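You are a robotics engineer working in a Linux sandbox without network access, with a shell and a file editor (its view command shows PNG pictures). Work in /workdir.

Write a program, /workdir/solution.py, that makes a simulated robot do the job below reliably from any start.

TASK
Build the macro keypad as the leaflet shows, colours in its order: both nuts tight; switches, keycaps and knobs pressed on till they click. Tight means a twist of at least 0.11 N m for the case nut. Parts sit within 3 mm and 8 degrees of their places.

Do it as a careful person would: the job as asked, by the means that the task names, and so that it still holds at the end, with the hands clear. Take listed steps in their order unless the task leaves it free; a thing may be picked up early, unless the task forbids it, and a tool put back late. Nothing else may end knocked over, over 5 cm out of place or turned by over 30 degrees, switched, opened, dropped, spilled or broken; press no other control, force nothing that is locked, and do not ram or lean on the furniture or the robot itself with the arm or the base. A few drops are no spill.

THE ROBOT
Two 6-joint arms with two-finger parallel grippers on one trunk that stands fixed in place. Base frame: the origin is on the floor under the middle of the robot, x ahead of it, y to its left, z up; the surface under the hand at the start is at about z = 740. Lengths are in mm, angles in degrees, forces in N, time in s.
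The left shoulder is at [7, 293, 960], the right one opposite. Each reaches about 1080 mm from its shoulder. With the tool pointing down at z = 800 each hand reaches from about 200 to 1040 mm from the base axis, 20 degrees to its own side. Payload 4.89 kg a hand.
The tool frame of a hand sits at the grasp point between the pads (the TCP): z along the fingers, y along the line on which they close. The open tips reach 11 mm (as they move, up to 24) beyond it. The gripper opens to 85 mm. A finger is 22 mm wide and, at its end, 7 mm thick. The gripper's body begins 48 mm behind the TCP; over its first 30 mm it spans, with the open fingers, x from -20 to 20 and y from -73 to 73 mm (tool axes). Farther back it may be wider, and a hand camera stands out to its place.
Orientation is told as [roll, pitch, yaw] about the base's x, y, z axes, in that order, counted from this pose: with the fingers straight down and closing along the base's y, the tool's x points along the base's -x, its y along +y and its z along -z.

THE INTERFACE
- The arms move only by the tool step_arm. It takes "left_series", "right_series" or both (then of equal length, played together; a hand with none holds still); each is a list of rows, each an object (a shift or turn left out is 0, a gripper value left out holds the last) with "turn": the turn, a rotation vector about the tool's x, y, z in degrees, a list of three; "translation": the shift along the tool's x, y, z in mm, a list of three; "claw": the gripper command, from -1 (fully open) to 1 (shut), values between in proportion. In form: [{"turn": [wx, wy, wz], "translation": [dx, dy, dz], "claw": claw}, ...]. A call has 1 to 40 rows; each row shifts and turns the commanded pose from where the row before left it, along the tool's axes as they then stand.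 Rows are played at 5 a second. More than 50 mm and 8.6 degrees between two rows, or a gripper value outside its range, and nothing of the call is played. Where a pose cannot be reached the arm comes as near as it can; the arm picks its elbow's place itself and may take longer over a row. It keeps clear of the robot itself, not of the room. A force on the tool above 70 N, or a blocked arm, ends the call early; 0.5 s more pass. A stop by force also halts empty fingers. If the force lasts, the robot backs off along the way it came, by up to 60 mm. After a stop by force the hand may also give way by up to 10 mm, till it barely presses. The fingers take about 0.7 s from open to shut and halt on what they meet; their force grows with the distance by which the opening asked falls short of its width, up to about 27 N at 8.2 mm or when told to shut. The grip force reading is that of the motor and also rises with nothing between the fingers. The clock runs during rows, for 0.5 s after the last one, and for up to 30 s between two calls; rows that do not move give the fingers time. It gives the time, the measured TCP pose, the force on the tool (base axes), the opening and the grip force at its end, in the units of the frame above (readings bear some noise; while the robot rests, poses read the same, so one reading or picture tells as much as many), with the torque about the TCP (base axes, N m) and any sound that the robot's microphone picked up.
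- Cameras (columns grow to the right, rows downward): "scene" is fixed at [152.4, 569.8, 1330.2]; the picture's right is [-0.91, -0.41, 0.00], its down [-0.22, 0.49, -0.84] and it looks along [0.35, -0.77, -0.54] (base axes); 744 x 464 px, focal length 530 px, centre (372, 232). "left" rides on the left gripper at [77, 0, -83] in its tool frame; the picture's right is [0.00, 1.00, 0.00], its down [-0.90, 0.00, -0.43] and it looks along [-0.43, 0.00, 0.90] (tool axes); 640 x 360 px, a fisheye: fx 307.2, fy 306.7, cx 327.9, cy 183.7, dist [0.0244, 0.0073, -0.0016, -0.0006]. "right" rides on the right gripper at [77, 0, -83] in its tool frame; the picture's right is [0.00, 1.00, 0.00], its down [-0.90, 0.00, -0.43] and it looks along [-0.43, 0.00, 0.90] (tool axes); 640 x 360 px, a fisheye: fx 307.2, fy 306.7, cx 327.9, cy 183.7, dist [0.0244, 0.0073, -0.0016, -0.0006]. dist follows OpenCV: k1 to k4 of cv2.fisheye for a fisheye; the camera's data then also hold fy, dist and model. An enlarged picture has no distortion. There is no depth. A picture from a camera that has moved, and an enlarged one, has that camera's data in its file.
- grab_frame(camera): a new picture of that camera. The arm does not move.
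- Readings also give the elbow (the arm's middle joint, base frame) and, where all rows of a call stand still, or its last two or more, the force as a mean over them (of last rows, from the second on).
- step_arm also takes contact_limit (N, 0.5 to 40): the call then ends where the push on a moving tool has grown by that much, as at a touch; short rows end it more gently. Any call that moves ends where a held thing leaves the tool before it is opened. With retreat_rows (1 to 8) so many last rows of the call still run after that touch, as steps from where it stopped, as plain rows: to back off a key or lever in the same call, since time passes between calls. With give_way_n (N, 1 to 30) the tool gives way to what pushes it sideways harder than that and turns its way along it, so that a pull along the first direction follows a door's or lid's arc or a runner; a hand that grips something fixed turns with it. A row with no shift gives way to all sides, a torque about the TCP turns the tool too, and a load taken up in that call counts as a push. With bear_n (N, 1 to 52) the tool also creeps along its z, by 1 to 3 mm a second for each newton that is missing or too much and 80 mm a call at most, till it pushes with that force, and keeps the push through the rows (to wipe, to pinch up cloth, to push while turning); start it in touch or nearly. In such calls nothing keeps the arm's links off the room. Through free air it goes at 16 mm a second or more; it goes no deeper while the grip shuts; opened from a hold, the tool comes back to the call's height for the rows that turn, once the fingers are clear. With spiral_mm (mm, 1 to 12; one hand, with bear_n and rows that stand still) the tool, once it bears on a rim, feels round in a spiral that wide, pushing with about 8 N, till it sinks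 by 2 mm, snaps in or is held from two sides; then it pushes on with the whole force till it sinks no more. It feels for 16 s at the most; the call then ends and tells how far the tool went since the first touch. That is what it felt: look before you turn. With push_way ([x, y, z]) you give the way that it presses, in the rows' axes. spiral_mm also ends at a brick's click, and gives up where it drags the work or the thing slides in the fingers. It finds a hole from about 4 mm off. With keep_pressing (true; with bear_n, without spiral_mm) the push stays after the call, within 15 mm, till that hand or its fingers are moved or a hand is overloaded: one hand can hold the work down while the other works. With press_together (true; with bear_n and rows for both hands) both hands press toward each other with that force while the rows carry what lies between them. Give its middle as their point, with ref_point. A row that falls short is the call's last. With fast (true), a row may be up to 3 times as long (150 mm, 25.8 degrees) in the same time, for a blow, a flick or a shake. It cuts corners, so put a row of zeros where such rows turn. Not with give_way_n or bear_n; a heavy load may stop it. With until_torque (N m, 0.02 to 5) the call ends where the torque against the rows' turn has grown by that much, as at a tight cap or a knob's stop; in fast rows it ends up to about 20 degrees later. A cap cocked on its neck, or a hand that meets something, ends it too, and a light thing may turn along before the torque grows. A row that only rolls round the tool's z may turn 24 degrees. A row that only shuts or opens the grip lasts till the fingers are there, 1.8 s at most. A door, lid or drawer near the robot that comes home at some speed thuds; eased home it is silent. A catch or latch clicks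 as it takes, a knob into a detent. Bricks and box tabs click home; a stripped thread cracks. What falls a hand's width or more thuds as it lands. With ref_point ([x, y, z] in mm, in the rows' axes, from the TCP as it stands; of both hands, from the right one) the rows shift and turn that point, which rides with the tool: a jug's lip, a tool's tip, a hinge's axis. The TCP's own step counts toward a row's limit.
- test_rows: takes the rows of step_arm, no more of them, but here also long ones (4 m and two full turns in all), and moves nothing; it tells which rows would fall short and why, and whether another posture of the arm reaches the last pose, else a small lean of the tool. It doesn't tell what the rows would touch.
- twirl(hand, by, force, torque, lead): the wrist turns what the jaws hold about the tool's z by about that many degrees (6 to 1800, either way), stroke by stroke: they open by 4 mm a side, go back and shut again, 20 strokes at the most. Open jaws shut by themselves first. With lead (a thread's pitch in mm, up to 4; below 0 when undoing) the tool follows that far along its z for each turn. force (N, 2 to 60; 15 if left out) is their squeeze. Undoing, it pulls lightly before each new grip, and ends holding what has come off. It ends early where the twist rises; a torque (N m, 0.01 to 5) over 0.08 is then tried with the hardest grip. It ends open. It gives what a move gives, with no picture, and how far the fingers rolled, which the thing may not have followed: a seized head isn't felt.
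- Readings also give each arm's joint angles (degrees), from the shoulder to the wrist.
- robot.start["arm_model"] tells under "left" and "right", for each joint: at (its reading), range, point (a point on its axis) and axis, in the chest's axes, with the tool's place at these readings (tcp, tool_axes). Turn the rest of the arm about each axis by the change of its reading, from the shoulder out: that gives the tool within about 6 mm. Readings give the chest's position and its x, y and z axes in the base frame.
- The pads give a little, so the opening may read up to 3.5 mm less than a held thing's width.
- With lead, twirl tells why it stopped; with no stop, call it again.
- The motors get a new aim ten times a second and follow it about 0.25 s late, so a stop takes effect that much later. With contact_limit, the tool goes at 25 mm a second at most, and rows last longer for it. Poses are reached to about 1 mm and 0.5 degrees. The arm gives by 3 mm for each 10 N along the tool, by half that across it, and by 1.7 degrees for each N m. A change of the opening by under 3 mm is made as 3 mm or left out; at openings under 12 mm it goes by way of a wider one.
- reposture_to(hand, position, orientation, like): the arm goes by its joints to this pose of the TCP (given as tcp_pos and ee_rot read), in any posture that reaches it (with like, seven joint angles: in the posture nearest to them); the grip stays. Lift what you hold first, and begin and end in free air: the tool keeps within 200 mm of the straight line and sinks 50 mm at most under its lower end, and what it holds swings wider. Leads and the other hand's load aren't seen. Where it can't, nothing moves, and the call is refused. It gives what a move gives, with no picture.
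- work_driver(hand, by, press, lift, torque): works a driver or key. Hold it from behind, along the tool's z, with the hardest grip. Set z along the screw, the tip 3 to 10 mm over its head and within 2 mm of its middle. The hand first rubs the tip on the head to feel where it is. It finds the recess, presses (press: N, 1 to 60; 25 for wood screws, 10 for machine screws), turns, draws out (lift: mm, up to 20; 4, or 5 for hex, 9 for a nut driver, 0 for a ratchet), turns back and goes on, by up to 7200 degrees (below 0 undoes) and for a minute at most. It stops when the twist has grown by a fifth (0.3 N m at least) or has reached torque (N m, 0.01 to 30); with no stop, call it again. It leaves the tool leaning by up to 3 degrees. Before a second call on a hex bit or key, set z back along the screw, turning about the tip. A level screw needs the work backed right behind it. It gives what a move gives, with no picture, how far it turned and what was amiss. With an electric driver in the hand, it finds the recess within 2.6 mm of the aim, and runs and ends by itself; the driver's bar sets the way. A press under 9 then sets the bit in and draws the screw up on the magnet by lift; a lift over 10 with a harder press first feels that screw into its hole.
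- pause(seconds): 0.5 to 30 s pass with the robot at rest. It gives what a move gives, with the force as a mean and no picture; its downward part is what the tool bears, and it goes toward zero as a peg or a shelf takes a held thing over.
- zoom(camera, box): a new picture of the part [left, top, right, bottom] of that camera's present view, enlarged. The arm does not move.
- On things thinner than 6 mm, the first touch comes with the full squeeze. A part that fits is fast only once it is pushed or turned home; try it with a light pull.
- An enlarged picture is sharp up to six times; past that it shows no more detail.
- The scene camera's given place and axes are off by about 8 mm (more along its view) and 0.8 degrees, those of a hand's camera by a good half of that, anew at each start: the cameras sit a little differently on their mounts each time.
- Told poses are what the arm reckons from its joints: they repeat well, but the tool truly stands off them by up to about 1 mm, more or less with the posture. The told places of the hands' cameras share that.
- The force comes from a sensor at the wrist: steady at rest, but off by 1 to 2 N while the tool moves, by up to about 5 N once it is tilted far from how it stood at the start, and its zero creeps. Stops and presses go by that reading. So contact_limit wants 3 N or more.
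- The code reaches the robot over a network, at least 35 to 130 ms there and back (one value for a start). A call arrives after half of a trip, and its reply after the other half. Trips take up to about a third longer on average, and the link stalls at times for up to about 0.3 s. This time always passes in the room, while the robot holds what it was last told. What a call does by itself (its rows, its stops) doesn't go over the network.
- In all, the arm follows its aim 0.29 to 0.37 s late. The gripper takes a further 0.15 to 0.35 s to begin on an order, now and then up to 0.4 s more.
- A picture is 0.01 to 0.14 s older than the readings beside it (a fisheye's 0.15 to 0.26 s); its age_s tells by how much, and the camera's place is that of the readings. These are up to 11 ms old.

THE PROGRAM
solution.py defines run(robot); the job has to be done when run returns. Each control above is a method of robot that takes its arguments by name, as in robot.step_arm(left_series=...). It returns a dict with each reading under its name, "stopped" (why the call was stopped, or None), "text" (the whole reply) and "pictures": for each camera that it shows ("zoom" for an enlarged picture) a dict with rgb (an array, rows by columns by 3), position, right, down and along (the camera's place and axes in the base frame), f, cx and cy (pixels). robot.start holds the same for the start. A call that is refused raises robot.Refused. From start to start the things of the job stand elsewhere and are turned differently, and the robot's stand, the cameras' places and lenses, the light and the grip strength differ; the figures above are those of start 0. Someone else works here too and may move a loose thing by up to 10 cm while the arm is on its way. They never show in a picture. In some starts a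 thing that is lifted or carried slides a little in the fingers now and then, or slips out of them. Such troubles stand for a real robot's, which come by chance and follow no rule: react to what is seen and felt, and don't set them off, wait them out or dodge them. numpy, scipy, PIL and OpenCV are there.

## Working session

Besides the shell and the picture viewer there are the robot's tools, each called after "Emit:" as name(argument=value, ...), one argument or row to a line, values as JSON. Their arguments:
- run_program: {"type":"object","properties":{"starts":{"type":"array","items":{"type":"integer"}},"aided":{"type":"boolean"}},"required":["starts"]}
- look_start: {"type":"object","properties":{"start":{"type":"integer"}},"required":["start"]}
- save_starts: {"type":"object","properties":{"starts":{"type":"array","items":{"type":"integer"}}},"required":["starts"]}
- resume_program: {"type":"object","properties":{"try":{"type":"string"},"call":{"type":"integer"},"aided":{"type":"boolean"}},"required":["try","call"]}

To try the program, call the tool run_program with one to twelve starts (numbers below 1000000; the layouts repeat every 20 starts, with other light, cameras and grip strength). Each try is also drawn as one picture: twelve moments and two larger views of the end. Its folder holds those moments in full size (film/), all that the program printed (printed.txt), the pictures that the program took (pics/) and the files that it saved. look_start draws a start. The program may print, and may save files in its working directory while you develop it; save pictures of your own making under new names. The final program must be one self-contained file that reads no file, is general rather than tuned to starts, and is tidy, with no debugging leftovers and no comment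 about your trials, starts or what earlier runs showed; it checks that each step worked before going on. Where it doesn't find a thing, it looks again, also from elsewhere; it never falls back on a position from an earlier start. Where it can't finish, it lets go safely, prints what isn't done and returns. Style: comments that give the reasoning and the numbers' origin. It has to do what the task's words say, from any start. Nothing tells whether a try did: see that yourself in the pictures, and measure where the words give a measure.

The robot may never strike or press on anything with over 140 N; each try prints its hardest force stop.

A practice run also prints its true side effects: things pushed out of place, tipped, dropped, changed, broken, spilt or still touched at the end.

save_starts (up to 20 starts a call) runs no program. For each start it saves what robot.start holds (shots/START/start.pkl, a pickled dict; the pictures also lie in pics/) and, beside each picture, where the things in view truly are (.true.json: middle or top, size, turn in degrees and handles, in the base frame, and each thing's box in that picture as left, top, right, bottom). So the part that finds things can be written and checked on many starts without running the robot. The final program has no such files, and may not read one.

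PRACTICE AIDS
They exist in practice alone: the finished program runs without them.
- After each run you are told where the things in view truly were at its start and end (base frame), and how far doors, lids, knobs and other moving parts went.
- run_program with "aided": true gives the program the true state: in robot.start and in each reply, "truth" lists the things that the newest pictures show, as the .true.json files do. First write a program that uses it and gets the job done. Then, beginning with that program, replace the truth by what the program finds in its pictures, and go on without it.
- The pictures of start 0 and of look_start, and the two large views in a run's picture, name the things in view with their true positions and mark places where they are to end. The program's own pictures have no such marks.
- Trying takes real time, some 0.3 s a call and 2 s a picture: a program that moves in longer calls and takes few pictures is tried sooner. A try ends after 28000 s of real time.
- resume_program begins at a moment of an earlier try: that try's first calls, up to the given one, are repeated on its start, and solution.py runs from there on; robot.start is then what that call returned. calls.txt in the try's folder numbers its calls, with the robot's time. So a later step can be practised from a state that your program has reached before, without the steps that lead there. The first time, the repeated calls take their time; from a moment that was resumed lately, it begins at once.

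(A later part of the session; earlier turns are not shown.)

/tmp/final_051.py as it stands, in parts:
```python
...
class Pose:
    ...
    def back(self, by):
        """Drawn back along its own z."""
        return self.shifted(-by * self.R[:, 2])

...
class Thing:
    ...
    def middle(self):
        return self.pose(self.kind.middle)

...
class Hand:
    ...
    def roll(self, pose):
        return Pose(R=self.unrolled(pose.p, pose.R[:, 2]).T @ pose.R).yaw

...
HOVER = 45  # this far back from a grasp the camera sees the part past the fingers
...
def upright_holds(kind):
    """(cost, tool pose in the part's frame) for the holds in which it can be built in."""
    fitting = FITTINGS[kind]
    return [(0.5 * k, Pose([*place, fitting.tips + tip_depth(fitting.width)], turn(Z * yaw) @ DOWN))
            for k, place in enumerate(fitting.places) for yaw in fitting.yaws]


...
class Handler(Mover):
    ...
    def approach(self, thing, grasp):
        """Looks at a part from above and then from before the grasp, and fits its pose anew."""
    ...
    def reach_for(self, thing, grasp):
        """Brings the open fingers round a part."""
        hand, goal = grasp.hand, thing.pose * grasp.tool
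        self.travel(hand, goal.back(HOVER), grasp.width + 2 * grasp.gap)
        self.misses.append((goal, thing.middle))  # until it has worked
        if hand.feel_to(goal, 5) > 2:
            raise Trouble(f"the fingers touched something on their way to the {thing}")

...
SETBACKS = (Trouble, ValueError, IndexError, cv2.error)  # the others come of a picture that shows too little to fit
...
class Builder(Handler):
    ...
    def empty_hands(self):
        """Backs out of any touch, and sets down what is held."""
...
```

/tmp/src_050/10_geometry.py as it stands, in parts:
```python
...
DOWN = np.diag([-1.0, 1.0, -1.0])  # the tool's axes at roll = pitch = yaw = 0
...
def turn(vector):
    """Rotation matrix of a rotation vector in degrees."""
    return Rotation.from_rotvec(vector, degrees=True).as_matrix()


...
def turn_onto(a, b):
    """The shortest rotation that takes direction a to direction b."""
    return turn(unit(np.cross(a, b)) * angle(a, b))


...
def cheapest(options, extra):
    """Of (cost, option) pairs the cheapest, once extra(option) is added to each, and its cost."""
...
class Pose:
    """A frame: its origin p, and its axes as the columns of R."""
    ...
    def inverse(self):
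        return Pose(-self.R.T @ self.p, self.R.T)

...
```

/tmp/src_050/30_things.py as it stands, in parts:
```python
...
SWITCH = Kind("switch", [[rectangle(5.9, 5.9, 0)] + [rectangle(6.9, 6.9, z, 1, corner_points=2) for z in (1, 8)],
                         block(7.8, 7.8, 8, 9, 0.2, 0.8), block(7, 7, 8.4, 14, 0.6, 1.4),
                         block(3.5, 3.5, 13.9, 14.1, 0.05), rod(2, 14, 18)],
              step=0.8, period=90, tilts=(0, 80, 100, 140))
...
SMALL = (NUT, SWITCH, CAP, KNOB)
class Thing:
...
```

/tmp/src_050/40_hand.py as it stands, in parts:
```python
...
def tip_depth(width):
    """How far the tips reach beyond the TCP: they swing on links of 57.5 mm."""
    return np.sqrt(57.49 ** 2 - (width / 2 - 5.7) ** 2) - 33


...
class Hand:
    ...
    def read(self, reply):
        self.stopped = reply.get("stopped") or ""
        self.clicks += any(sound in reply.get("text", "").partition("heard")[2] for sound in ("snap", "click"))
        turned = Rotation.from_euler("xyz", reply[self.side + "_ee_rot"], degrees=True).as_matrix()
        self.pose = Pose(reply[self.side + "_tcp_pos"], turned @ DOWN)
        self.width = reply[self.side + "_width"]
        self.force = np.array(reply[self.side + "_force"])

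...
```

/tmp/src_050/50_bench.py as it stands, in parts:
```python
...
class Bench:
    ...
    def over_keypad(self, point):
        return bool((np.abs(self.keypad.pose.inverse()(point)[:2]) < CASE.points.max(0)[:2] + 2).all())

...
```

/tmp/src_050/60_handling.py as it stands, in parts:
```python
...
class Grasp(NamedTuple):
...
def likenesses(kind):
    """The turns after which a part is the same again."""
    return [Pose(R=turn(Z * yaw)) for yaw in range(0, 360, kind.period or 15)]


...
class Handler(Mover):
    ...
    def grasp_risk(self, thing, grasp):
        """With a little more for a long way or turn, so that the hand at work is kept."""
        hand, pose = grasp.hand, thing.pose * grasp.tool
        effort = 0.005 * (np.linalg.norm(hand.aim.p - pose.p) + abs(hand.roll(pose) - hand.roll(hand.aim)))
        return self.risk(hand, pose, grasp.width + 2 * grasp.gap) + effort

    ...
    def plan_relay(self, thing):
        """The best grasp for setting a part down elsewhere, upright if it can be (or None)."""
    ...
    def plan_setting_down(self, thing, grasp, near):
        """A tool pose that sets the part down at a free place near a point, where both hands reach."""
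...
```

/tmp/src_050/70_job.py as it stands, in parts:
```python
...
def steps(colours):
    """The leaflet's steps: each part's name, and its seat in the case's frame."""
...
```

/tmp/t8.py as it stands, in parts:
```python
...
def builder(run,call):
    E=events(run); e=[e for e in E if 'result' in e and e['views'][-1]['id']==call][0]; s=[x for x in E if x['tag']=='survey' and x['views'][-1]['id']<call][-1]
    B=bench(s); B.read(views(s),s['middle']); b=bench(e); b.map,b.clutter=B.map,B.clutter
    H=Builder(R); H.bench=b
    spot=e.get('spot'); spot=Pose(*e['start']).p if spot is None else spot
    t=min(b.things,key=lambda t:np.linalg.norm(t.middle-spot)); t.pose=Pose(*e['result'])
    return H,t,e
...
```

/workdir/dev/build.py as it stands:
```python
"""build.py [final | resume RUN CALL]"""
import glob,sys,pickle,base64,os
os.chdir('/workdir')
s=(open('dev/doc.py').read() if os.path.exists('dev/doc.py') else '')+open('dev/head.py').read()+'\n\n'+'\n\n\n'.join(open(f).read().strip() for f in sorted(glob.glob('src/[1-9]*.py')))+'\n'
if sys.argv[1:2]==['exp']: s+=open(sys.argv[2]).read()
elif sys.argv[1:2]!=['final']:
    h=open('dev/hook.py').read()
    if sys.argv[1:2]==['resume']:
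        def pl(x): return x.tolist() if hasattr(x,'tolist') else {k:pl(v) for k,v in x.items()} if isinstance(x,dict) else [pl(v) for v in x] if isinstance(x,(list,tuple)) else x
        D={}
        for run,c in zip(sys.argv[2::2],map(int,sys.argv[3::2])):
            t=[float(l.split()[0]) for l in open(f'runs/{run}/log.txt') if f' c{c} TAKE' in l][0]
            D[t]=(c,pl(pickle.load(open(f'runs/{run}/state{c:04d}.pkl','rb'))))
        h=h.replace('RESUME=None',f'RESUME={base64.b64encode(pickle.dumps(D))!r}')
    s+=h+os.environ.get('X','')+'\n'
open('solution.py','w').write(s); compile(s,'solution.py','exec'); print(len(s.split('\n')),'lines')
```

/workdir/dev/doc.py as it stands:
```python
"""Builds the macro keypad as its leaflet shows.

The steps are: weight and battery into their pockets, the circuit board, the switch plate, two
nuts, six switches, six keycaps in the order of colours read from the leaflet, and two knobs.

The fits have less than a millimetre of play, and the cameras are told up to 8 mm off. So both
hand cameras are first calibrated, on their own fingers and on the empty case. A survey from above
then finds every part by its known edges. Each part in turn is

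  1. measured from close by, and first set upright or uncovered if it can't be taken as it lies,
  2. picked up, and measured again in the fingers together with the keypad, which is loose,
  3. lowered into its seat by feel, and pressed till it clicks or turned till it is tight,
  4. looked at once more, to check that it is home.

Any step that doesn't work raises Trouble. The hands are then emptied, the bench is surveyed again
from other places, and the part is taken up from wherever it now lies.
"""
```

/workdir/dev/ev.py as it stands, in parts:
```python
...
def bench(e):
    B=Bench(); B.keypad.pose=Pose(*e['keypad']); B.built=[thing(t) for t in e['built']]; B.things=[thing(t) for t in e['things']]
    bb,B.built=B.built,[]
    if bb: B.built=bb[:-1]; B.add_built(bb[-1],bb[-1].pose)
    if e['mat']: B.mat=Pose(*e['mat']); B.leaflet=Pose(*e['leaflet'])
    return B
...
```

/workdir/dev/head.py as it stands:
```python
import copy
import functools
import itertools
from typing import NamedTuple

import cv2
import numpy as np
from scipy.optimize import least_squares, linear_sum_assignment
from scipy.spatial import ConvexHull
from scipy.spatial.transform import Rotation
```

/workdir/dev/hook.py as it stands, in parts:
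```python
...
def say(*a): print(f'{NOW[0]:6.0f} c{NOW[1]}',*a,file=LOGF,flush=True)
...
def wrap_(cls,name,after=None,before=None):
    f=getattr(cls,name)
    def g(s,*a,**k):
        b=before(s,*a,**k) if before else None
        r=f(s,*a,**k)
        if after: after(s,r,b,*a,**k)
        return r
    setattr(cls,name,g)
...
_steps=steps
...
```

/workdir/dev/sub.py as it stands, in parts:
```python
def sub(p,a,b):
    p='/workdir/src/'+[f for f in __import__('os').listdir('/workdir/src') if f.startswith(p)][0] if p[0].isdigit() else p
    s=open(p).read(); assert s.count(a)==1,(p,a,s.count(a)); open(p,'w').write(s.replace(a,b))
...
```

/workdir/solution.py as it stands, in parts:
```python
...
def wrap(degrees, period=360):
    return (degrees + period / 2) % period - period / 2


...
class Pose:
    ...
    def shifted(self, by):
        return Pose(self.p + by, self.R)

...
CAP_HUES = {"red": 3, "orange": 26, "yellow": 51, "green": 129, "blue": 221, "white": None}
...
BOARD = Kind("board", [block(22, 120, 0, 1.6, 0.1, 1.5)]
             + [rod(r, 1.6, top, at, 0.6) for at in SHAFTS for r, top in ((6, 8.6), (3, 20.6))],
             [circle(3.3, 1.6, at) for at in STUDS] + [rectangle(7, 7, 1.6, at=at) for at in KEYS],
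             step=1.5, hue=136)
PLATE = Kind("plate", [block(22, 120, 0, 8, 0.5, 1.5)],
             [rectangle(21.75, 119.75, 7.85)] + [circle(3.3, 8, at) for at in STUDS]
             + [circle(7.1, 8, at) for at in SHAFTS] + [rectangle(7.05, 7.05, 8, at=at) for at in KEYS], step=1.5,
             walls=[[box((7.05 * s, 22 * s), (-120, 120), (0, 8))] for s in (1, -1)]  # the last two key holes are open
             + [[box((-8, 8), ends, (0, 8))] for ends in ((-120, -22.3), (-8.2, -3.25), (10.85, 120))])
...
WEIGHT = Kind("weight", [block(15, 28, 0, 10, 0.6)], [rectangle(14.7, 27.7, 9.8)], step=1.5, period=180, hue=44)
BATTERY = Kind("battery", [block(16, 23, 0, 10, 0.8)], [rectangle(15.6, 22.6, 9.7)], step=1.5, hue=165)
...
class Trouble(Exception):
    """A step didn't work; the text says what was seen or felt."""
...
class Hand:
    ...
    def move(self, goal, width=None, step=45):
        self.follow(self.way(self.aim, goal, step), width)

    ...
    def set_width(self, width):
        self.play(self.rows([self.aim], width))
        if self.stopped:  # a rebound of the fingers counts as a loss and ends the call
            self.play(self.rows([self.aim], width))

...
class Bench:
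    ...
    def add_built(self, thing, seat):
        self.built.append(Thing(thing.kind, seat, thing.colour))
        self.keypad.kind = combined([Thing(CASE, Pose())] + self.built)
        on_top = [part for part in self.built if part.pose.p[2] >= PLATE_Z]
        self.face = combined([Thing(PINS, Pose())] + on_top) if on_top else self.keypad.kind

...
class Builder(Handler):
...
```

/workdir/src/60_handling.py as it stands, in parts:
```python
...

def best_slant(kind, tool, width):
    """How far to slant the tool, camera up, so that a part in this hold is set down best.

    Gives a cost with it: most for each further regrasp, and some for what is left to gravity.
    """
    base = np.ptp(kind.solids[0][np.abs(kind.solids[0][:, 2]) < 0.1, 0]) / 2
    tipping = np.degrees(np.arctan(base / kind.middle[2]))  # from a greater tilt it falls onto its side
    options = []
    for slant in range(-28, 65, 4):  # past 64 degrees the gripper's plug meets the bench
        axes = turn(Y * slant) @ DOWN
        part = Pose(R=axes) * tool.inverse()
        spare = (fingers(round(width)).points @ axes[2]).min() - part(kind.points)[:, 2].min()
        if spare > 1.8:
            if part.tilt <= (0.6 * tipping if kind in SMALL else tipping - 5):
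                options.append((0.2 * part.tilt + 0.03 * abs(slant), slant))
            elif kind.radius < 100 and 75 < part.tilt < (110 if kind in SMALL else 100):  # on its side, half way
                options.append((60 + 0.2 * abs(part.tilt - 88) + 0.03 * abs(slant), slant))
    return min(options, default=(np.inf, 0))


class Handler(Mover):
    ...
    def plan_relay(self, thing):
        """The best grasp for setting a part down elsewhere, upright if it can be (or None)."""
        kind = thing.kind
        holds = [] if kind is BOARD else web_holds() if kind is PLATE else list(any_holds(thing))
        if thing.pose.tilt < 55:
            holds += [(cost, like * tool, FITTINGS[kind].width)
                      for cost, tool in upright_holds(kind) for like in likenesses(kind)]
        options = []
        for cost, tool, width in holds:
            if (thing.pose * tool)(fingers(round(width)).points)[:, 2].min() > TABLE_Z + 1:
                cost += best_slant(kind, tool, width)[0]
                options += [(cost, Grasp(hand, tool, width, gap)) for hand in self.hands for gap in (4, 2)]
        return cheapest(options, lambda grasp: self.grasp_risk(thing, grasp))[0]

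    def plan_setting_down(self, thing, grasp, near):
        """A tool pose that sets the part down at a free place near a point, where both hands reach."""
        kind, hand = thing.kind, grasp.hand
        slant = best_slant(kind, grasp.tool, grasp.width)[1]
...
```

View /tmp/m130.png

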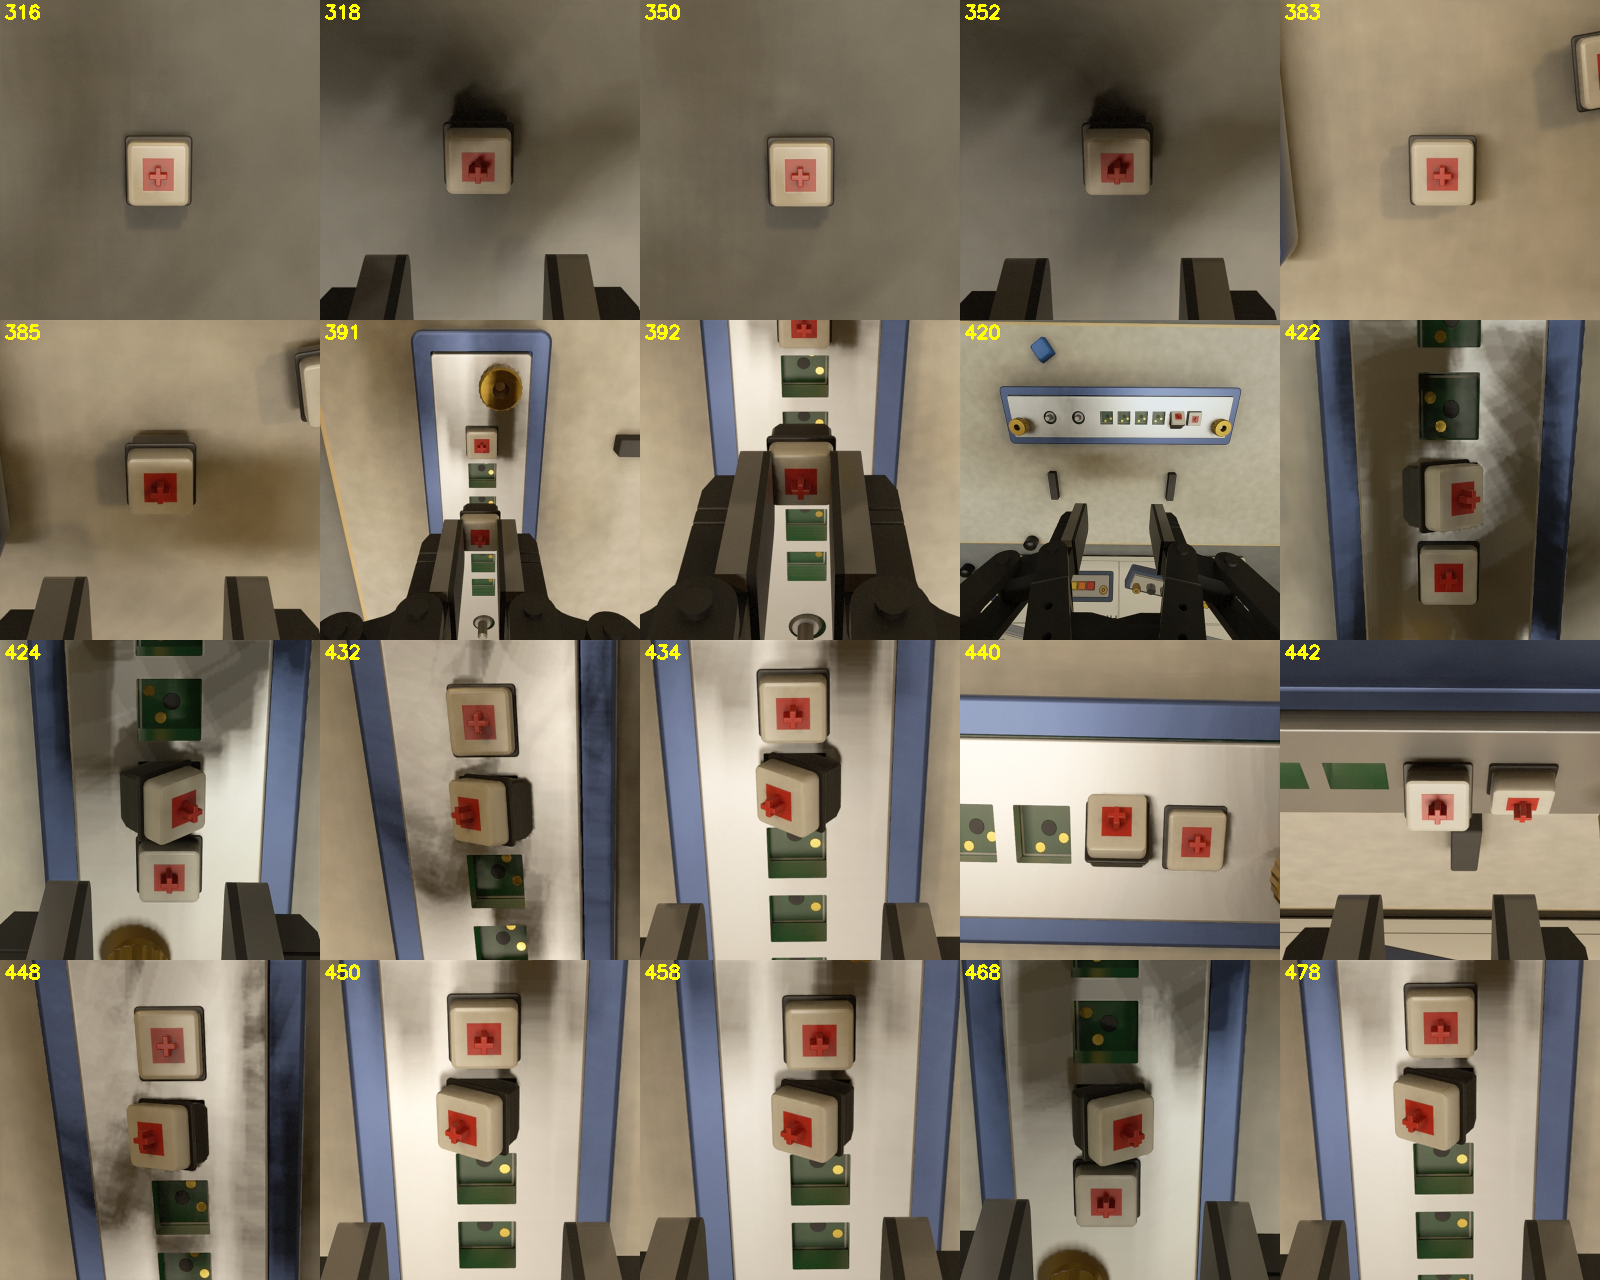

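```bash
cd /workdir; sed -n '120,200p' dev/hook.py | cut -c1-260; cat dev/sub.py; cat /tmp/t10.py | head -40
```

```text
    hand.move(kp*Pose(p,turn(Z*yaw)@cur.R)*hand.hold.inverse()); say('DROP',th,p,round(yaw))
    hand.thing=None; hand.set_width(min(85,hand.width+10)); raise Trouble('test drop')
wrap_(Builder,'check_hold',_drop)
_steps=steps
def steps(c): return _steps(c)[:STOP]
wrap_(Builder,'find_shaft',lambda s,r,b,v,seat:say('   shaft',(r.p-seat.p)[:2]))
wrap_(Builder,'lower_into',None,lambda s,h,seat:h.thing.kind in SMALL and say('   room',h.thing.kind.name,round(s.bench.room(s.skin(h,s.bench.keypad.pose*seat*h.hold.inverse(),h.width),3),2)))
FAULTS=[]; FDONE=set()
def _fault(s,mode):
    if not FAULTS: return False
    F=FAULTS[int(abs(s.robot.start['right_tcp_pos'][0])*10+s.hands[0].white[0]*1e4)%len(FAULTS)]; k=len(s.bench.built)
    if F.get(k)==mode and k not in FDONE: FDONE.add(k); say('FAULT',k,mode); return True
def _f1(s,*a):
    if _fault(s,'fast'): raise Trouble('test fault')
wrap_(Builder,'make_fast',None,_f1)
def _f2(s,r,b,hand,seat):
    if _fault(s,'held'): raise Trouble('test fault')
    if _fault(s,'loose'): hand.let_go(3.5); raise Trouble('test fault')
    if _fault(s,'twirl'):
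        hand.thing=None; hand.read(hand.call("twirl",hand=hand.side,by=700,force=15,torque=NUT_TORQUE,lead=1)); hand.aim=hand.pose; raise Trouble('test fault')
wrap_(Builder,'lower_into',_f2)
def _f3(s,r,b,hand,thing,seat,tol):
    if tol==2.2 and _fault(s,'last'): raise Trouble('test fault')
wrap_(Builder,'check_seated',_f3)
wrap_(Builder,'tighten',lambda s,r,b,h:say('   tight: tips',round(h.pose.p[2]-tip_depth(h.width)-MAT_Z-PLATE_TOP,1),'w',h.width))
SETTLE=False
RESUME=None
if RESUME:
    import base64; STS=pickle.loads(base64.b64decode(RESUME)); MORE=1
    KINDS={k.name:k for k in (WEIGHT,BATTERY,BOARD,PLATE)+SMALL}
    def _gr(s):
        global STOP
        NOW[1],ST=STS[min(STS,key=lambda t:abs(t-s.robot.start['time_s']))]; STOP=len(ST['built'])+MORE; say('RESUME',s.robot.start['time_s'],list(STS))
        for h,(m,w) in zip(s.hands,ST['hands']): h.mount,h.white=Pose(*m),np.array(w)
        s.bench.keypad.pose=Pose(*ST['keypad'])
        for n,c,p in ST['built']: s.bench.add_built(Thing(KINDS[n],None,c),Pose(*p))
    Builder.get_ready=_gr
_run=run
def run(robot):
    t=time.time(); robot.start.setdefault('chest position',[0,0,960])
    try: _run(Spy(robot))
    except Exception: say(traceback.format_exc()); print('CRASH',traceback.format_exc()[-200:])
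    finally: say('END built',len(B_[0].bench.built),'real',round(time.time()-t)); print('built',len(B_[0].bench.built),'sim',NOW[0])
def sub(p,a,b):
    p='/workdir/src/'+[f for f in __import__('os').listdir('/workdir/src') if f.startswith(p)][0] if p[0].isdigit() else p
    s=open(p).read(); assert s.count(a)==1,(p,a,s.count(a)); open(p,'w').write(s.replace(a,b))
def between(p,a,b,new):
    p='/workdir/src/'+[f for f in __import__('os').listdir('/workdir/src') if f.startswith(p)][0] if p[0].isdigit() else p
    s=open(p).read(); assert s.count(a)==1,(p,a,s.count(a)); i=s.index(a); j=s.index(b,i+1) if b else len(s); open(p,'w').write(s[:i]+new+s[j:])
__name__='t'; exec(open('/tmp/t8.py').read())
import time
for run,call in (('049_start108',642),('047_start117',364),('049_start109',793),('048_start137',226),('047_start103',367)):
    H,t,e=builder(run,call); name,place=H.steps[len(H.bench.built)]; seat=Pose(place)
    g=H.plan_direct(t,seat)[0]; direct=g is not None; g=g or H.plan_relay(t); h=g.hand
    goal=H.bench.keypad.pose*H.plan_seat(t,g,seat)[0].shifted(Z*(WAIT_Z-seat.p[2]))*g.tool if direct else H.plan_setting_down(t,g,t.middle).shifted(Z*20)
    H.bench.things.remove(t); h.thing,h.hold,h.width=t,g.tool.inverse(),g.width; h.aim=(t.pose*g.tool).shifted(Z*20); H.make_way=lambda hand:None
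    def fo(poses,width=None):
        print([round((p*h.hold)(t.kind.points)[:,2].min()-MAT_Z) for p in poses]); r=h.rows(poses); print('   max',round(max(np.linalg.norm(x['translation']) for x in r)),round(max(np.linalg.norm(x['turn']) for x in r),1),len(r))
    h.follow=fo; t0=time.time(); print(run,t,direct,h.aim.p.round(),goal.p.round()); H.carry(h,goal); print('   ',round(time.time()-t0,2),'s')
```

```bash
cd /workdir; export OMP_NUM_THREADS=1 OPENBLAS_NUM_THREADS=1; cat > /tmp/e1.py <<'E'
exec(open('dev/sub.py').read())
sub('60','''def best_slant(kind''','''def pinches(thing):
    """(cost, tool pose in the part's frame, width) for upright fingers that close along a small part's lean.

    One that leans in a hole falls back after a push, and fingers that leaned with it would meet the
    plate. A pinch stands it up, but leaves its height in the fingers unsure, hence the high cost.
    """
    kind, axis = thing.kind, thing.pose.R[:, 2]
    for like, tips, aside in itertools.product(likenesses(kind), (2, 4, 6, 8), (0, 3, -3)):
        R = turn_onto(axis, Z) @ thing.pose.R @ like.R @ DOWN
        width = np.ptp(kind.points @ like.R[:, 1])
        tool = Pose(thing.pose(Z * tips) - R @ [aside, 0, tip_depth(width)], R)
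        yield 25 + 30 * abs(axis @ R[:, 0]) + tips + 0.4 * abs(aside), thing.pose.inverse() * tool, width


def best_slant(kind''')
sub('60','''for hand in self.hands for gap in (4, 2)]
        return cheapest(options, lambda grasp: self.grasp_risk(thing, grasp))[0]
''','''for hand in self.hands for gap in (4, 2)]
        if kind in SMALL and thing.pose.tilt < 50:
            options += [(cost, Grasp(hand, tool, width, gap))
                        for cost, tool, width in pinches(thing) for hand in self.hands for gap in (6, 4)]
        return cheapest(options, lambda grasp: self.grasp_risk(thing, grasp))[0]
''')
E
python /tmp/e1.py; sed -n 1,30p /tmp/t8.py | cut -c1-220
cat > /tmp/t11.py <<'E'
__name__='t'; exec(open('/tmp/t8.py').read())
import time
H,t,e=builder('050_start128',372) if False else builder('047_start117',364)
b=H.bench; print([str(x) for x in b.built]); name,place=H.steps[len(b.built)]; print(name,place)
for x in [x for x in b.things if b.over_keypad(x.middle)]: b.things.remove(x)
P=pinches
for way,tilt in ((180,25),(0,25),(90,25),(270,25),(180,12),(0,38),(90,12),(45,20)):
    R=turn(Z*way)@turn(Y*tilt)@turn(-Z*way); foot=np.array(place)+[0,0,4.6]-1.8*turn(Z*way)@X
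    th=Thing(SWITCH,b.keypad.pose*Pose(foot,R)); b.things.append(th)
    for pinches in (lambda t:[],P):
        t0=time.time(); g=H.plan_relay(th)
        if g:
            tool=b.keypad.pose.inverse()*th.pose*g.tool
            print(way,tilt,'pinch' if pinches is P else 'old',g.hand.side,'tips',(tool(Z*tip_depth(g.width))-place).round(1),'z',tool.R[:,2].round(2),'y',tool.R[:,1].round(2),g.width,g.gap,round(H.grasp_risk(th,g),1),round(time.time()-t0,1),best_slant(SWITCH,g.tool,g.width))
        else: print(way,tilt,'pinch' if pinches is P else 'old',None,round(time.time()-t0,1))
    if g: print('    set down',H.plan_setting_down(th,g,th.middle).p.round(1))
    b.things.remove(th)
E
timeout 250 python /tmp/t11.py
```

```text
import sys; sys.argv=['x']; exec(open('dev/ev.py').read())
class R: start=pickle.load(open('shots/3/start.pkl','rb'))
def builder(run,call):
    E=events(run); e=[e for e in E if 'result' in e and e['views'][-1]['id']==call][0]; s=[x for x in E if x['tag']=='survey' and x['views'][-1]['id']<call][-1]
    B=bench(s); B.read(views(s),s['middle']); b=bench(e); b.map,b.clutter=B.map,B.clutter
    H=Builder(R); H.bench=b
    spot=e.get('spot'); spot=Pose(*e['start']).p if spot is None else spot
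    t=min(b.things,key=lambda t:np.linalg.norm(t.middle-spot)); t.pose=Pose(*e['result'])
    return H,t,e
if __name__=='__main__':
  for run,call in (('031_start34',1010),('031_start35',1004),('031_start37',155),('031_start51',797)):
    H,t,e=builder(run,call); seat=H.bench.keypad.pose*Pose(H.steps[len(H.bench.built)][1])
    print(run,t,t.pose,t.middle,'seat',seat)
    for k in range(2):
        t0=time.time(); r=H.plan_nudge(t); print('   ',r and (r[0].side,r[1]*Pose(R=DOWN),'tips',r[1].p[2]-tip_depth(0),r[2]),round(time.time()-t0,1))
        if r: H.misses.append((r[1].shifted(-3*unit(r[2])),t.middle))
  for run,call in (('031_start34',178),('031_start35',118)):
    H,t,e=builder(run,call); t.pose=right_way_up(t.kind,t.pose,views(e)); print(t,t.pose)
    for k in range(2):
        t0=time.time(); g=H.plan_relay(t); tool=H.plan_setting_down(t,g,t.middle); p=tool*g.tool.inverse(); print('  ',g.hand.side,t.pose*g.tool*Pose(R=DOWN),g.width,'->',tool*Pose(R=DOWN),p,round(time.time()-t0,1))
        R_=turn(unit(np.cross(Z,p.R[:,2]))*(90-p.tilt))@p.R; t.pose=t.kind.resting(R_,p(t.kind.middle),H.bench.floors(p.p)[0])
['weight', 'battery', 'board', 'plate', 'nut', 'nut', 'switch', 'switch', 'switch']
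switch (0, 22.849999999999994, 17.0)
180 25 old None 12.8
180 25 pinch right tips [-0.7  0.  10. ] z [ 0.  0. -1.] y [-1. -0. -0.] 15.600000000000003 6 7.0 12.7 (inf, 0)
    set down [ 495.6 -115.9  780.6]
0 25 old None 12.0
0 25 pinch right tips [ 0.7  0.  10. ] z [ 0.  0. -1.] y [-1.  0. -0.] 15.600000000000003 6 7.0 11.5 (inf, 0)
    set down [ 494.3 -113.7  780.6]
90 25 old left tips [ 0.   0.1 14.5] z [-0.   -0.42 -0.91] y [ 1. -0.  0.] 14 4 8.2 6.2 (0.0, 0)
90 25 pinch left tips [ 0.   0.1 14.5] z [-0.   -0.42 -0.91] y [ 1. -0.  0.] 14 4 8.2 6.3 (0.0, 0)
    set down [ 497.1 -116.1  782.5]
270 25 old right tips [ 0.  -0.1 14.5] z [ 0.    0.42 -0.91] y [-1.  0. -0.] 14 4 8.2 6.1 (0.0, 0)
270 25 pinch right tips [ 0.  -0.1 14.5] z [ 0.    0.42 -0.91] y [-1.  0. -0.] 14 4 8.2 5.9 (0.0, 0)
    set down [ 497.1 -128.6  782.5]
180 12 old right tips [-0.2  0.  14.2] z [ 0.21 -0.   -0.98] y [-0.98  0.   -0.21] 14 4 6.7 5.8 (0.0, 0)
180 12 pinch right tips [-0.2  0.  14.2] z [ 0.21 -0.   -0.98] y [-0.98  0.   -0.21] 14 4 6.7 5.9 (0.0, 0)
    set down [ 494.9 -114.8  782.5]
0 38 old None 10.9
0 38 pinch right tips [ 3.1  0.  10.9] z [ 0.  0. -1.] y [-1.  0. -0.] 15.600000000000003 6 5.9 9.3 (inf, 0)
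    set down [ 494.6 -114.3  782.6]
90 12 old right tips [ 0.   0.2 14.2] z [-0.   -0.21 -0.98] y [-1.  0. -0.] 14 4 6.1 4.8 (0.0, 0)
90 12 pinch right tips [ 0.   0.2 14.2] z [-0.   -0.21 -0.98] y [-1.  0. -0.] 14 4 6.1 4.9 (0.0, 0)
    set down [ 494.9 -114.8  782.5]
45 20 old right tips [ 0.8  0.9 12.6] z [-0.24  0.01 -0.97] y [-0.97  0.03  0.24] 15.600000000000003 2 19.5 13.0 (0.7934489847127889, -16)
45 20 pinch right tips [ 0.8  0.9 12.6] z [-0.24  0.01 -0.97] y [-0.97  0.03  0.24] 15.600000000000003 2 19.5 13.4 (0.7934489847127889, -16)
    set down [ 489.2 -118.1  780.4]
```

```bash
cd /workdir; cat > /tmp/x52.py <<'E'
STOP=10
_g0=Builder.get_ready
def _g1(s):
    _g0(s); k=s.bench.keypad
    if abs(wrap(k.pose.yaw))>90: k.pose=k.pose*Pose(R=turn(Z*180))
    say('keypad',k.pose)
    K={k.name:k for k in (WEIGHT,BATTERY,BOARD,PLATE)+SMALL}
    for n,p in _steps(CAP_HUES)[:7]: s.bench.add_built(Thing(K[n],None),Pose(p))
Builder.get_ready=_g1
Builder.read_leaflet=lambda s:list(CAP_HUES)
OFF={8:[2.2,0],9:[-1.8,1.0]}
def _d2(s,hand,seat):
    o=OFF.pop(len(s.bench.built),None)
    if o:
        hand.move(s.bench.keypad.pose*seat.shifted([*o,11])*hand.hold.inverse(),step=10); say('DROP',o)
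        hand.thing=None; hand.set_width(hand.width+8); raise Trouble('test drop')
wrap_(Builder,'lower_into',None,_d2)
E
X="$(cat /tmp/x52.py)" python dev/build.py
```

```text
2397 lines
```

Emit:
resume_program(
  try="051_start130",
  call=397,
)

```text
start 130: the program ran to its end; ended at 1991 s after 452 calls; force stops 2, the hardest at 70 N; side effects: none; picture: runs/052_start130/film.png
truly, at the start (base frame, mm): brass weight middle [748.0, 228.0, 753.0], turned -85.0 degrees; battery pack middle [834.0, 327.0, 753.0], turned -31.0 degrees; circuit board middle [793.0, 54.0, 768.0], turned -72.0 degrees; switch plate middle [836.0, 86.0, 752.0], turned 97.0 degrees; case nut middle [781.0, -138.0, 756.0], turned 87.0 degrees; case nut middle [765.0, -235.0, 756.0], turned 143.0 degrees; keypad switch middle [599.0, 91.0, 757.0], turned -41.0 degrees; keypad switch middle [495.0, 324.0, 749.0], turned -51.0 degrees; keypad switch middle [599.0, 205.0, 757.0], turned 53.0 degrees; keypad switch middle [540.0, 185.0, 749.0], turned 125.0 degrees; keypad switch middle [646.0, 206.0, 757.0], turned -81.0 degrees; keypad switch middle [667.0, 169.0, 757.0], turned 89.0 degrees; red blank keycap middle [553.0, -178.0, 746.0], turned 78.0 degrees; orange blank keycap middle [668.0, -266.0, 754.0], turned 164.0 degrees; yellow blank keycap middle [555.0, -218.0, 746.0], turned 44.0 degrees; green blank keycap middle [477.0, -197.0, 746.0], turned 114.0 degrees
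truly, at the end (base frame, mm): brass weight middle [659.0, 48.0, 758.0], turned -90.0 degrees; battery pack middle [659.0, -41.0, 758.0], turned -90.0 degrees; circuit board middle [658.0, 4.0, 774.0], turned -90.0 degrees; switch plate middle [659.0, 3.0, 769.0], turned -90.0 degrees; case nut middle [667.0, -105.0, 781.0], turned 73.0 degrees; case nut middle [666.0, 111.0, 781.0], turned 141.0 degrees; keypad switch middle [658.0, 83.0, 774.0], turned 0.0 degrees; keypad switch middle [594.0, 33.0, 757.0], turned -150.0 degrees; keypad switch middle [600.0, 205.0, 757.0], turned 53.0 degrees; keypad switch middle [540.0, 185.0, 749.0], turned 125.0 degrees; keypad switch middle [594.0, 77.0, 757.0], turned -150.0 degrees; keypad switch middle [656.0, 64.0, 778.0], turned 0.0 degrees; red blank keycap middle [553.0, -178.0, 746.0], turned 78.0 degrees; orange blank keycap middle [669.0, -266.0, 754.0], turned 164.0 degrees; yellow blank keycap middle [555.0, -218.0, 746.0], turned 44.0 degrees; green blank keycap middle [477.0, -197.0, 746.0], turned 114.0 degrees
switch, attempt 1: something lies on the seat of the switch
switch, attempt 2: something lies on the seat of the switch
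switch, attempt 3: the fingers closed to 10 mm at the switch
switch, attempt 4: something lies on the seat of the switch
switch, attempt 5: the fingers closed to 4 mm at the switch
switch, attempt 6: something lies on the seat of the switch
switch, attempt 7: the fingers closed to 4 mm at the switch
switch, attempt 8: something lies on the seat of the switch
switch, attempt 9: something lies on the seat of the switch
switch, attempt 10: something lies on the seat of the switch
Stopped because something lies on the seat of the switch. Not built in: switch, switch, switch.
built 7 sim 1991.2
```

```bash
cd /workdir; ls runs/052_start130 | tr '\n' ' '; grep -vE "carry|check_hold|keypad q|room" runs/052_start130/log.txt | cut -c1-190 | sed -n 1,62p
```

```text
calls.txt events.pkl film film.png log.txt map0068.jpg map0112.jpg map0157.jpg map0189.jpg map0233.jpg map0265.jpg map0309.jpg map0341.jpg map0385.jpg map0429.jpg pics printed.txt solution.py state0068.pkl state0112.pkl state0157.pkl state0189.pkl state0233.pkl state0265.pkl state0309.pkl state0341.pkl state0385.pkl state0429.pkl   1074 c9 calibrate left 0.89 [ 3.2  -5.19  1.1 ] [1.16 1.03 0.81]
  1078 c14 calibrate right 0.94 [ 1.21  3.72 -9.56] [1.08 1.04 0.88]
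  1098 c30 swivel 10 [-0.    0.16  0.  ] q0.56 [658.3   3.5 748.2] y0.3 t0.0
  1124 c46 swivel 10 [-0.06  0.18 -0.15] q0.42 [657.9   3.3 748.2] y0.5 t0.0
  1124 c46 keypad [661.3  -1.3 748.2] y-0.4 t0.0
  1148 c68 survey [657.8   3.3 748.2] y0.2 t0.0 {'kno': 2, 'gre': 1, 'ora': 1, 'swi': 4, 'blu': 1, 'red': 1, 'yel': 1, 'whi': 1}
  1148 c68 TAKE switch
  1182 c72    fit switch [645.8 205.9 748.2] y9.1 t0.0 s1.69 d [-0.59  0.16 -0.  ] 3.0s
  1182 c72   pick switch left [648.2 206.3 782.5] y9.1 t0.0 w 14 gap 4 risk 3.8
  1190 c74    feel left -0.6 F [0.3 0.9 1. ] off [0.34 0.25] 
  1192 c76    picked w 14.0
  1200 c81    feel left 9.5 F [0.8 0.3 1.6] off [0.09 0.39] stop at [-0.35 60.95 38.51] l -90
  1203 c83    feel left 21.3 F [1.  0.4 1.8] off [0.15 0.47] stop at [-0.45 60.85 38.41] l -90
  1203 c83 TROUBLE something lies on the seat of the switch
  1204 c84   set down switch [593.4  63.2 748.2] y-30.0 t0.0 tool [595.7  61.8 782.1] y-30.0 t0.0
  1212 c86    feel left -0.6 F [0.2 1.1 0.4] off [-0.94 -0.14]  at [-64.98  60.57   7.4 ] l -30
  1214 c87    feel left 0.7 F [-0.1  0.9  0.6] off [0.55 0.04]  at [-63.78  59.66   0.4 ] l -30
  1239 c112 survey [657.1   3.5 748.2] y0.4 t0.0 {'kno': 2, 'blu': 1, 'gre': 1, 'red': 1, 'yel': 1, 'swi': 4, 'ora': 1, 'whi': 1}
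  1239 c112 TAKE switch
  1277 c117    fit switch [486.1 317.5 740.2] y42.5 t0.0 s1.70 d [-0.33 -0.06  0.  ] 2.6s
  1277 c117   pick switch left [487.8 315.6 774.5] y-47.5 t0.0 w 14 gap 4 risk 4.0
  1284 c119    feel left 0.1 F [0.8 0.8 0.3] off [ 0.15 -0.15] 
  1287 c121    picked w 14.0
  1295 c126    feel left 9.0 F [-1.   2.1  2. ] off [0.4  0.66] stop at [-0.75 60.55 38.  ] l -90
  1297 c128    feel left 20.9 F [0.2 1.6 1.1] off [0.5 0.7] stop at [-0.75 60.45 38.  ] l -90
  1297 c128 TROUBLE something lies on the seat of the switch
  1299 c129   set down switch [593.3  18.2 748.2] y60.0 t0.0 tool [595.1  17.1 782.6] y-30.0 t0.0
  1307 c131    feel left -0.3 F [-0.1  1.5  0.4] off [ 0.69 -0.01]  at [-64.05  14.73   7.7 ] l -30
  1309 c132    feel left 0.2 F [1.3 1.6 0.4] off [-0.51  0.11]  at [-65.15  15.23  -0.1 ] l -30
  1334 c157 survey [657.7   3.3 748.2] y0.2 t0.0 {'kno': 2, 'ora': 1, 'gre': 1, 'blu': 1, 'yel': 1, 'red': 1, 'swi': 4, 'whi': 1}
  1334 c157 TAKE switch
  1367 c161    fit switch [592.6  18.1 748.2] y60.7 t0.0 s1.51 d [-0.15  0.21 -0.  ] 2.6s
  1367 c161   pick switch left [594.8  16.9 782.5] y-29.3 t0.0 w 14 gap 4 risk 3.8
  1374 c163    feel left -0.3 F [0.2 0.5 0.8] off [ 0.93 -0.46] 
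  1376 c164 TROUBLE the fingers closed to 10 mm at the switch
  1402 c189 survey [657.7   3.5 748.2] y0.2 t0.0 {'kno': 2, 'blu': 1, 'yel': 1, 'ora': 1, 'red': 1, 'gre': 1, 'swi': 4, 'whi': 1}
  1402 c189 TAKE switch
  1436 c193    fit switch [594.3  62.1 748.2] y60.1 t0.0 s1.78 d [ 0.53 -0.43  0.  ] 2.6s
  1436 c193   pick switch right [595.6  64.3 782.5] y60.1 t0.0 w 14 gap 4 risk 3.9
  1444 c195    feel left -0.6 F [-0.9  0.6  1.5] off [-0.02 -0.32] 
  1446 c197    picked w 14.0
  1455 c202    feel left 9.6 F [-1.1  0.7  1.2] off [0.05 0.42] stop at [-0.5 60.9 38.6] r -90
  1458 c204    feel left 21.5 F [-1.1  0.4  1.8] off [0.05 0.42] stop at [-0.45 60.9  38.6 ] r -89
  1458 c204 TROUBLE something lies on the seat of the switch
  1459 c205   set down switch [593.4  63.2 748.2] y30.0 t0.0 tool [595.2  64.2 782. ] y30.0 t0.0
  1469 c207    feel left -0.1 F [-1.1  0.7  1.6] off [-0.03  0.11]  at [-64.82  60.23   7.89] r 30
  1470 c208    feel left 0.1 F [-1.1  0.6  1.7] off [-0.29 -0.04] stop at [-65.12  60.23  -0.21] r 30
  1497 c233 survey [657.9   3.5 748.2] y0.3 t0.0 {'kno': 2, 'gre': 1, 'ora': 1, 'blu': 1, 'swi': 4, 'red': 1, 'yel': 1, 'whi': 1}
  1497 c233 TAKE switch
  1530 c237    fit switch [592.6  63.1 748.2] y29.4 t0.0 s1.71 d [-0.37  0.57 -0.  ] 2.6s
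  1530 c237   pick switch left [594.8  64.4 782.5] y29.4 t0.0 w 14 gap 4 risk 4.0
  1538 c239    feel left 0.0 F [0.  1.2 0.8] off [ 0.14 -0.3 ] 
  1539 c240 TROUBLE the fingers closed to 4 mm at the switch
  1565 c265 survey [656.8   3.6 748.2] y0.5 t0.0 {'kno': 2, 'blu': 1, 'swi': 4, 'red': 1, 'gre': 1, 'ora': 1, 'yel': 1, 'whi': 1}
  1565 c265 TAKE switch
  1599 c269    fit switch [597.8  54.6 748.2] y30.2 t0.0 s1.63 d [-0.01 -0.65  0.  ] 2.6s
  1599 c269   pick switch right [600.   55.9 782.5] y30.2 t0.0 w 14 gap 4 risk 3.8
  1606 c271    feel left 0.4 F [-1.4 -0.2  0.9] off [-0.12  0.25] 
  1609 c273    picked w 14.0
  1617 c278    feel left 9.3 F [-1.   0.1  0.8] off [0.78 0.53] stop at [-0.53 60.17 38.3 ] r -89
  1620 c280    feel left 21.2 F [-1.2  0.2  1.5] off [0.68 0.73] stop at [-0.73 60.27 38.3 ] r -89
  1620 c280 TROUBLE something lies on the seat of the switch
```

```bash
cd /workdir; cat > /tmp/x53.py <<'E'
Builder.read_leaflet=lambda s:list(CAP_HUES)
ATTEMPTS=2
_b0=Builder.build
def _sv(s,r,b,*a):
    if not any(s.bench.over_keypad(t.middle) for t in s.bench.things):
        s.bench.things.append(Thing(SWITCH,Pose(s.bench.keypad.pose([-2,61,33])-SWITCH.middle)))
wrap_(Mover,'survey',_sv)
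def _b1(s):
    try: _b0(s)
    except SETBACKS as e: print('build',e); s.empty_hands()
    h=s.hands[0]; th=min((t for t in s.bench.things if t.kind is SWITCH),key=lambda t:np.linalg.norm(t.middle[:2]-[600,205])); out=[]
    for k in range(8):
        g=min((Grasp(h,like*upright_holds(SWITCH)[1][1],14) for like in likenesses(SWITCH)),key=lambda g:s.grasp_risk(th,g)+abs(h.roll(th.pose*g.tool)-h.roll(h.aim))*.02)
        s.approach(th,g)
        if th.pose.tilt>3: out.append('tipped'); break
        g=min((Grasp(h,like*upright_holds(SWITCH)[1][1],14) for like in likenesses(SWITCH)),key=lambda g:s.grasp_risk(th,g)+abs(h.roll(th.pose*g.tool)-h.roll(h.aim))*.02)
        s.reach_for(th,g); s.misses.pop()
        for j in range(3):
            two=k%2
            if two: h.set_width(13)
            w1=h.width; h.set_width(0); w=h.width; out.append(('B' if two else 'A',round(w1,1),round(w,1),round(h.force[2]))); h.set_width(22)
            if abs(w-14)>1.5: break
        h.move(h.aim.back(HOVER),step=20)
    print(out)
Builder.build=_b1
E
X="$(cat /tmp/x53.py)" python dev/build.py resume 052_start130 68
```

```text
2405 lines
```

Emit:
resume_program(
  try="051_start130",
  call=397,
)

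```text
start 130: the program ran to its end; ended at 1428 s after 193 calls; force stops 0; side effects: none; picture: runs/053_start130/film.png
truly, at the start (base frame, mm): brass weight middle [748.0, 228.0, 753.0], turned -85.0 degrees; battery pack middle [834.0, 327.0, 753.0], turned -31.0 degrees; circuit board middle [793.0, 54.0, 768.0], turned -72.0 degrees; switch plate middle [836.0, 86.0, 752.0], turned 97.0 degrees; case nut middle [781.0, -138.0, 756.0], turned 87.0 degrees; case nut middle [765.0, -235.0, 756.0], turned 143.0 degrees; keypad switch middle [599.0, 91.0, 757.0], turned -41.0 degrees; keypad switch middle [495.0, 324.0, 749.0], turned -51.0 degrees; keypad switch middle [599.0, 205.0, 757.0], turned 53.0 degrees; keypad switch middle [540.0, 185.0, 749.0], turned 125.0 degrees; keypad switch middle [646.0, 206.0, 757.0], turned -81.0 degrees; keypad switch middle [667.0, 169.0, 757.0], turned 89.0 degrees; red blank keycap middle [553.0, -178.0, 746.0], turned 78.0 degrees; orange blank keycap middle [668.0, -266.0, 754.0], turned 164.0 degrees; yellow blank keycap middle [555.0, -218.0, 746.0], turned 44.0 degrees; green blank keycap middle [477.0, -197.0, 746.0], turned 114.0 degrees
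truly, at the end (base frame, mm): circuit board middle [659.0, 4.0, 774.0], turned -90.0 degrees; switch plate middle [659.0, 3.0, 769.0], turned -90.0 degrees; case nut middle [668.0, -105.0, 781.0], turned 73.0 degrees; case nut middle [667.0, 111.0, 781.0], turned 141.0 degrees; keypad switch middle [659.0, 83.0, 774.0], turned 0.0 degrees; keypad switch middle [487.0, 317.0, 749.0], turned -48.0 degrees; keypad switch middle [600.0, 205.0, 757.0], turned 55.0 degrees; keypad switch middle [540.0, 185.0, 749.0], turned 125.0 degrees; keypad switch middle [647.0, 206.0, 757.0], turned -81.0 degrees; keypad switch middle [589.0, 53.0, 757.0], turned 59.0 degrees; red blank keycap middle [553.0, -178.0, 746.0], turned 78.0 degrees; orange blank keycap middle [669.0, -266.0, 754.0], turned 163.0 degrees; yellow blank keycap middle [555.0, -218.0, 746.0], turned 44.0 degrees; green blank keycap middle [477.0, -197.0, 746.0], turned 114.0 degrees; blue blank keycap middle [594.0, -79.0, 754.0], turned 33.0 degrees; white blank keycap middle [657.0, -222.0, 754.0], turned 106.0 degrees
switch, attempt 1: the fingers closed to 3 mm at the switch
switch, attempt 2: the switch isn't where it was
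build the switch isn't where it was
[('A', 21.6, 14.0, 1), ('A', 22.0, 14.0, 1), ('A', 22.0, 14.0, 1), ('B', 14.0, 14.0, 3), ('B', 14.0, 13.6, 3), ('B', 14.0, 14.0, 0), ('A', 22.0, 14.0, 1), ('A', 21.6, 14.0, 0), ('A', 21.6, 14.0, 0), ('B', 14.0, 14.0, 0), ('B', 14.0, 14.0, 1), ('B', 14.0, 14.0, 1), ('A', 22.0, 14.0, 1), ('A', 21.6, 14.0, 1), ('A', 21.6, 14.0, 1), ('B', 14.0, 14.0, 1), ('B', 14.0, 14.0, 1), ('B', 14.0, 14.0, 1), ('A', 22.0, 14.0, 1), ('A', 22.0, 14.0, 1), ('A', 22.0, 14.0, 1), ('B', 14.0, 14.0, 0), ('B', 14.0, 14.0, 0), ('B', 14.0, 14.0, 0)]
built 7 sim 1427.5
```

```bash
cd /workdir; grep -vE "carry|check_hold|keypad q|room" runs/053_start130/log.txt | cut -c1-190 | sed -n 1,48p
```

```text
     0 c68 RESUME 1062.3 [1148.0]
  1082 c90 survey [657.9   3.4 748.2] y0.3 t0.0 {'kno': 2, 'gre': 1, 'ora': 1, 'blu': 1, 'swi': 4, 'red': 1, 'yel': 1, 'whi': 1}
  1082 c90 TAKE switch
  1117 c94    fit switch [664.   64.4 772.6] y-179.2 t41.8 s1.47 d [ 2.49 -0.17 -1.87] 8.7s
  1117 c94   pick switch left [661.4  64.3 800. ] y-89.2 t0.0 w 15.6 gap 6 risk 4.4
  1141 c96    feel left 0.5 F [0.7 0.9 0.5] off [ 0.74 -0.2 ] 
  1144 c98    picked w 14.8
  1144 c98   set down switch [595.7  68.8 748.6] y-120.0 t41.8 tool [594.9  66.2 779.6] y-30.0 t0.0
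  1148 c100    feel left 0.3 F [-0.2  0.7  0.6] off [ 0.18 -0.71]  at [-61.1   66.25   8.72] l -30
  1151 c102    feel left 2.9 F [0.6 1.3 1. ] off [ 0.53 -0.3 ] stop at [-61.26  65.46   2.99] l -30
  1158 c108    fit switch [597.7  71.3 748.2] y60.2 t0.0 s1.72 d [ 0.66  1.45 -0.  ] 2.5s
  1158 c108   pick switch left [599.8  70.1 782.5] y-29.8 t0.0 w 14 gap 4 risk 3.8
  1165 c110    feel left 1.0 F [-0.3  0.5  0.3] off [-0.12 -0.09] 
  1167 c111 TROUBLE the fingers closed to 3 mm at the switch
  1192 c136 survey [657.8   3.6 748.2] y0.2 t0.0 {'kno': 2, 'blu': 1, 'gre': 1, 'red': 1, 'swi': 5, 'ora': 1, 'yel': 1, 'whi': 1}
  1192 c136 TAKE switch
  1228 c140    fit switch [658.9  59.4 775.4] y90.9 t100.0 s0.69 d [ 3.15  3.63 -7.34] 9.9s
  1228 c140 TROUBLE the switch isn't where it was
  1248 c146    fit switch [599.5 205.  748.2] y53.4 t0.0 s1.70 d [ 0.68 -0.47 -0.  ] 2.7s
  1255 c148    feel left 0.0 F [0.5 1.  0.8] off [-0.04  0.01] 
  1268 c159    fit switch [599.5 205.  748.2] y53.8 t0.0 s1.80 d [-0.07  0.04  0.  ] 2.8s
  1275 c161    feel left -0.6 F [-0.5  0.8  0.7] off [-0.39 -0.41] 
  1292 c175    fit switch [599.8 205.3 748.2] y53.9 t0.0 s1.76 d [ 0.34  0.26 -0.  ] 3.0s
  1299 c177    feel left 0.5 F [0.8 0.9 0.6] off [-0.03  0.15] 
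  1313 c188    fit switch [599.6 205.2 748.2] y53.9 t0.0 s1.76 d [-0.2  -0.04  0.  ] 3.2s
  1320 c190    feel left -0.4 F [0.2 1.  0.6] off [-0.11  0.04] 
  1337 c204    fit switch [599.8 205.  748.2] y-35.8 t0.0 s1.66 d [ 0.19 -0.21  0.  ] 2.9s
  1344 c206    feel left 0.2 F [-0.1  1.1  0.5] off [-0.13  0.18] 
  1357 c217    fit switch [599.6 204.9 748.2] y54.1 t0.0 s1.67 d [-0.19 -0.09 -0.  ] 2.6s
  1364 c219    feel left -0.2 F [-0.2  1.5  0.6] off [-0.06  0.13] 
  1381 c233    fit switch [599.7 204.8 748.2] y54.6 t0.0 s1.67 d [ 0.08 -0.16  0.  ] 2.9s
  1388 c235    feel left -0.2 F [0.3 1.3 0.8] off [-0.4   0.32] 
  1401 c246    fit switch [599.5 204.6 748.2] y54.8 t0.0 s1.69 d [-0.19 -0.2  -0.  ] 3.0s
  1408 c248    feel left 0.0 F [-0.4  1.   0.1] off [-0.39 -0.16] 
  1428 c261 END built 7 real 400
```

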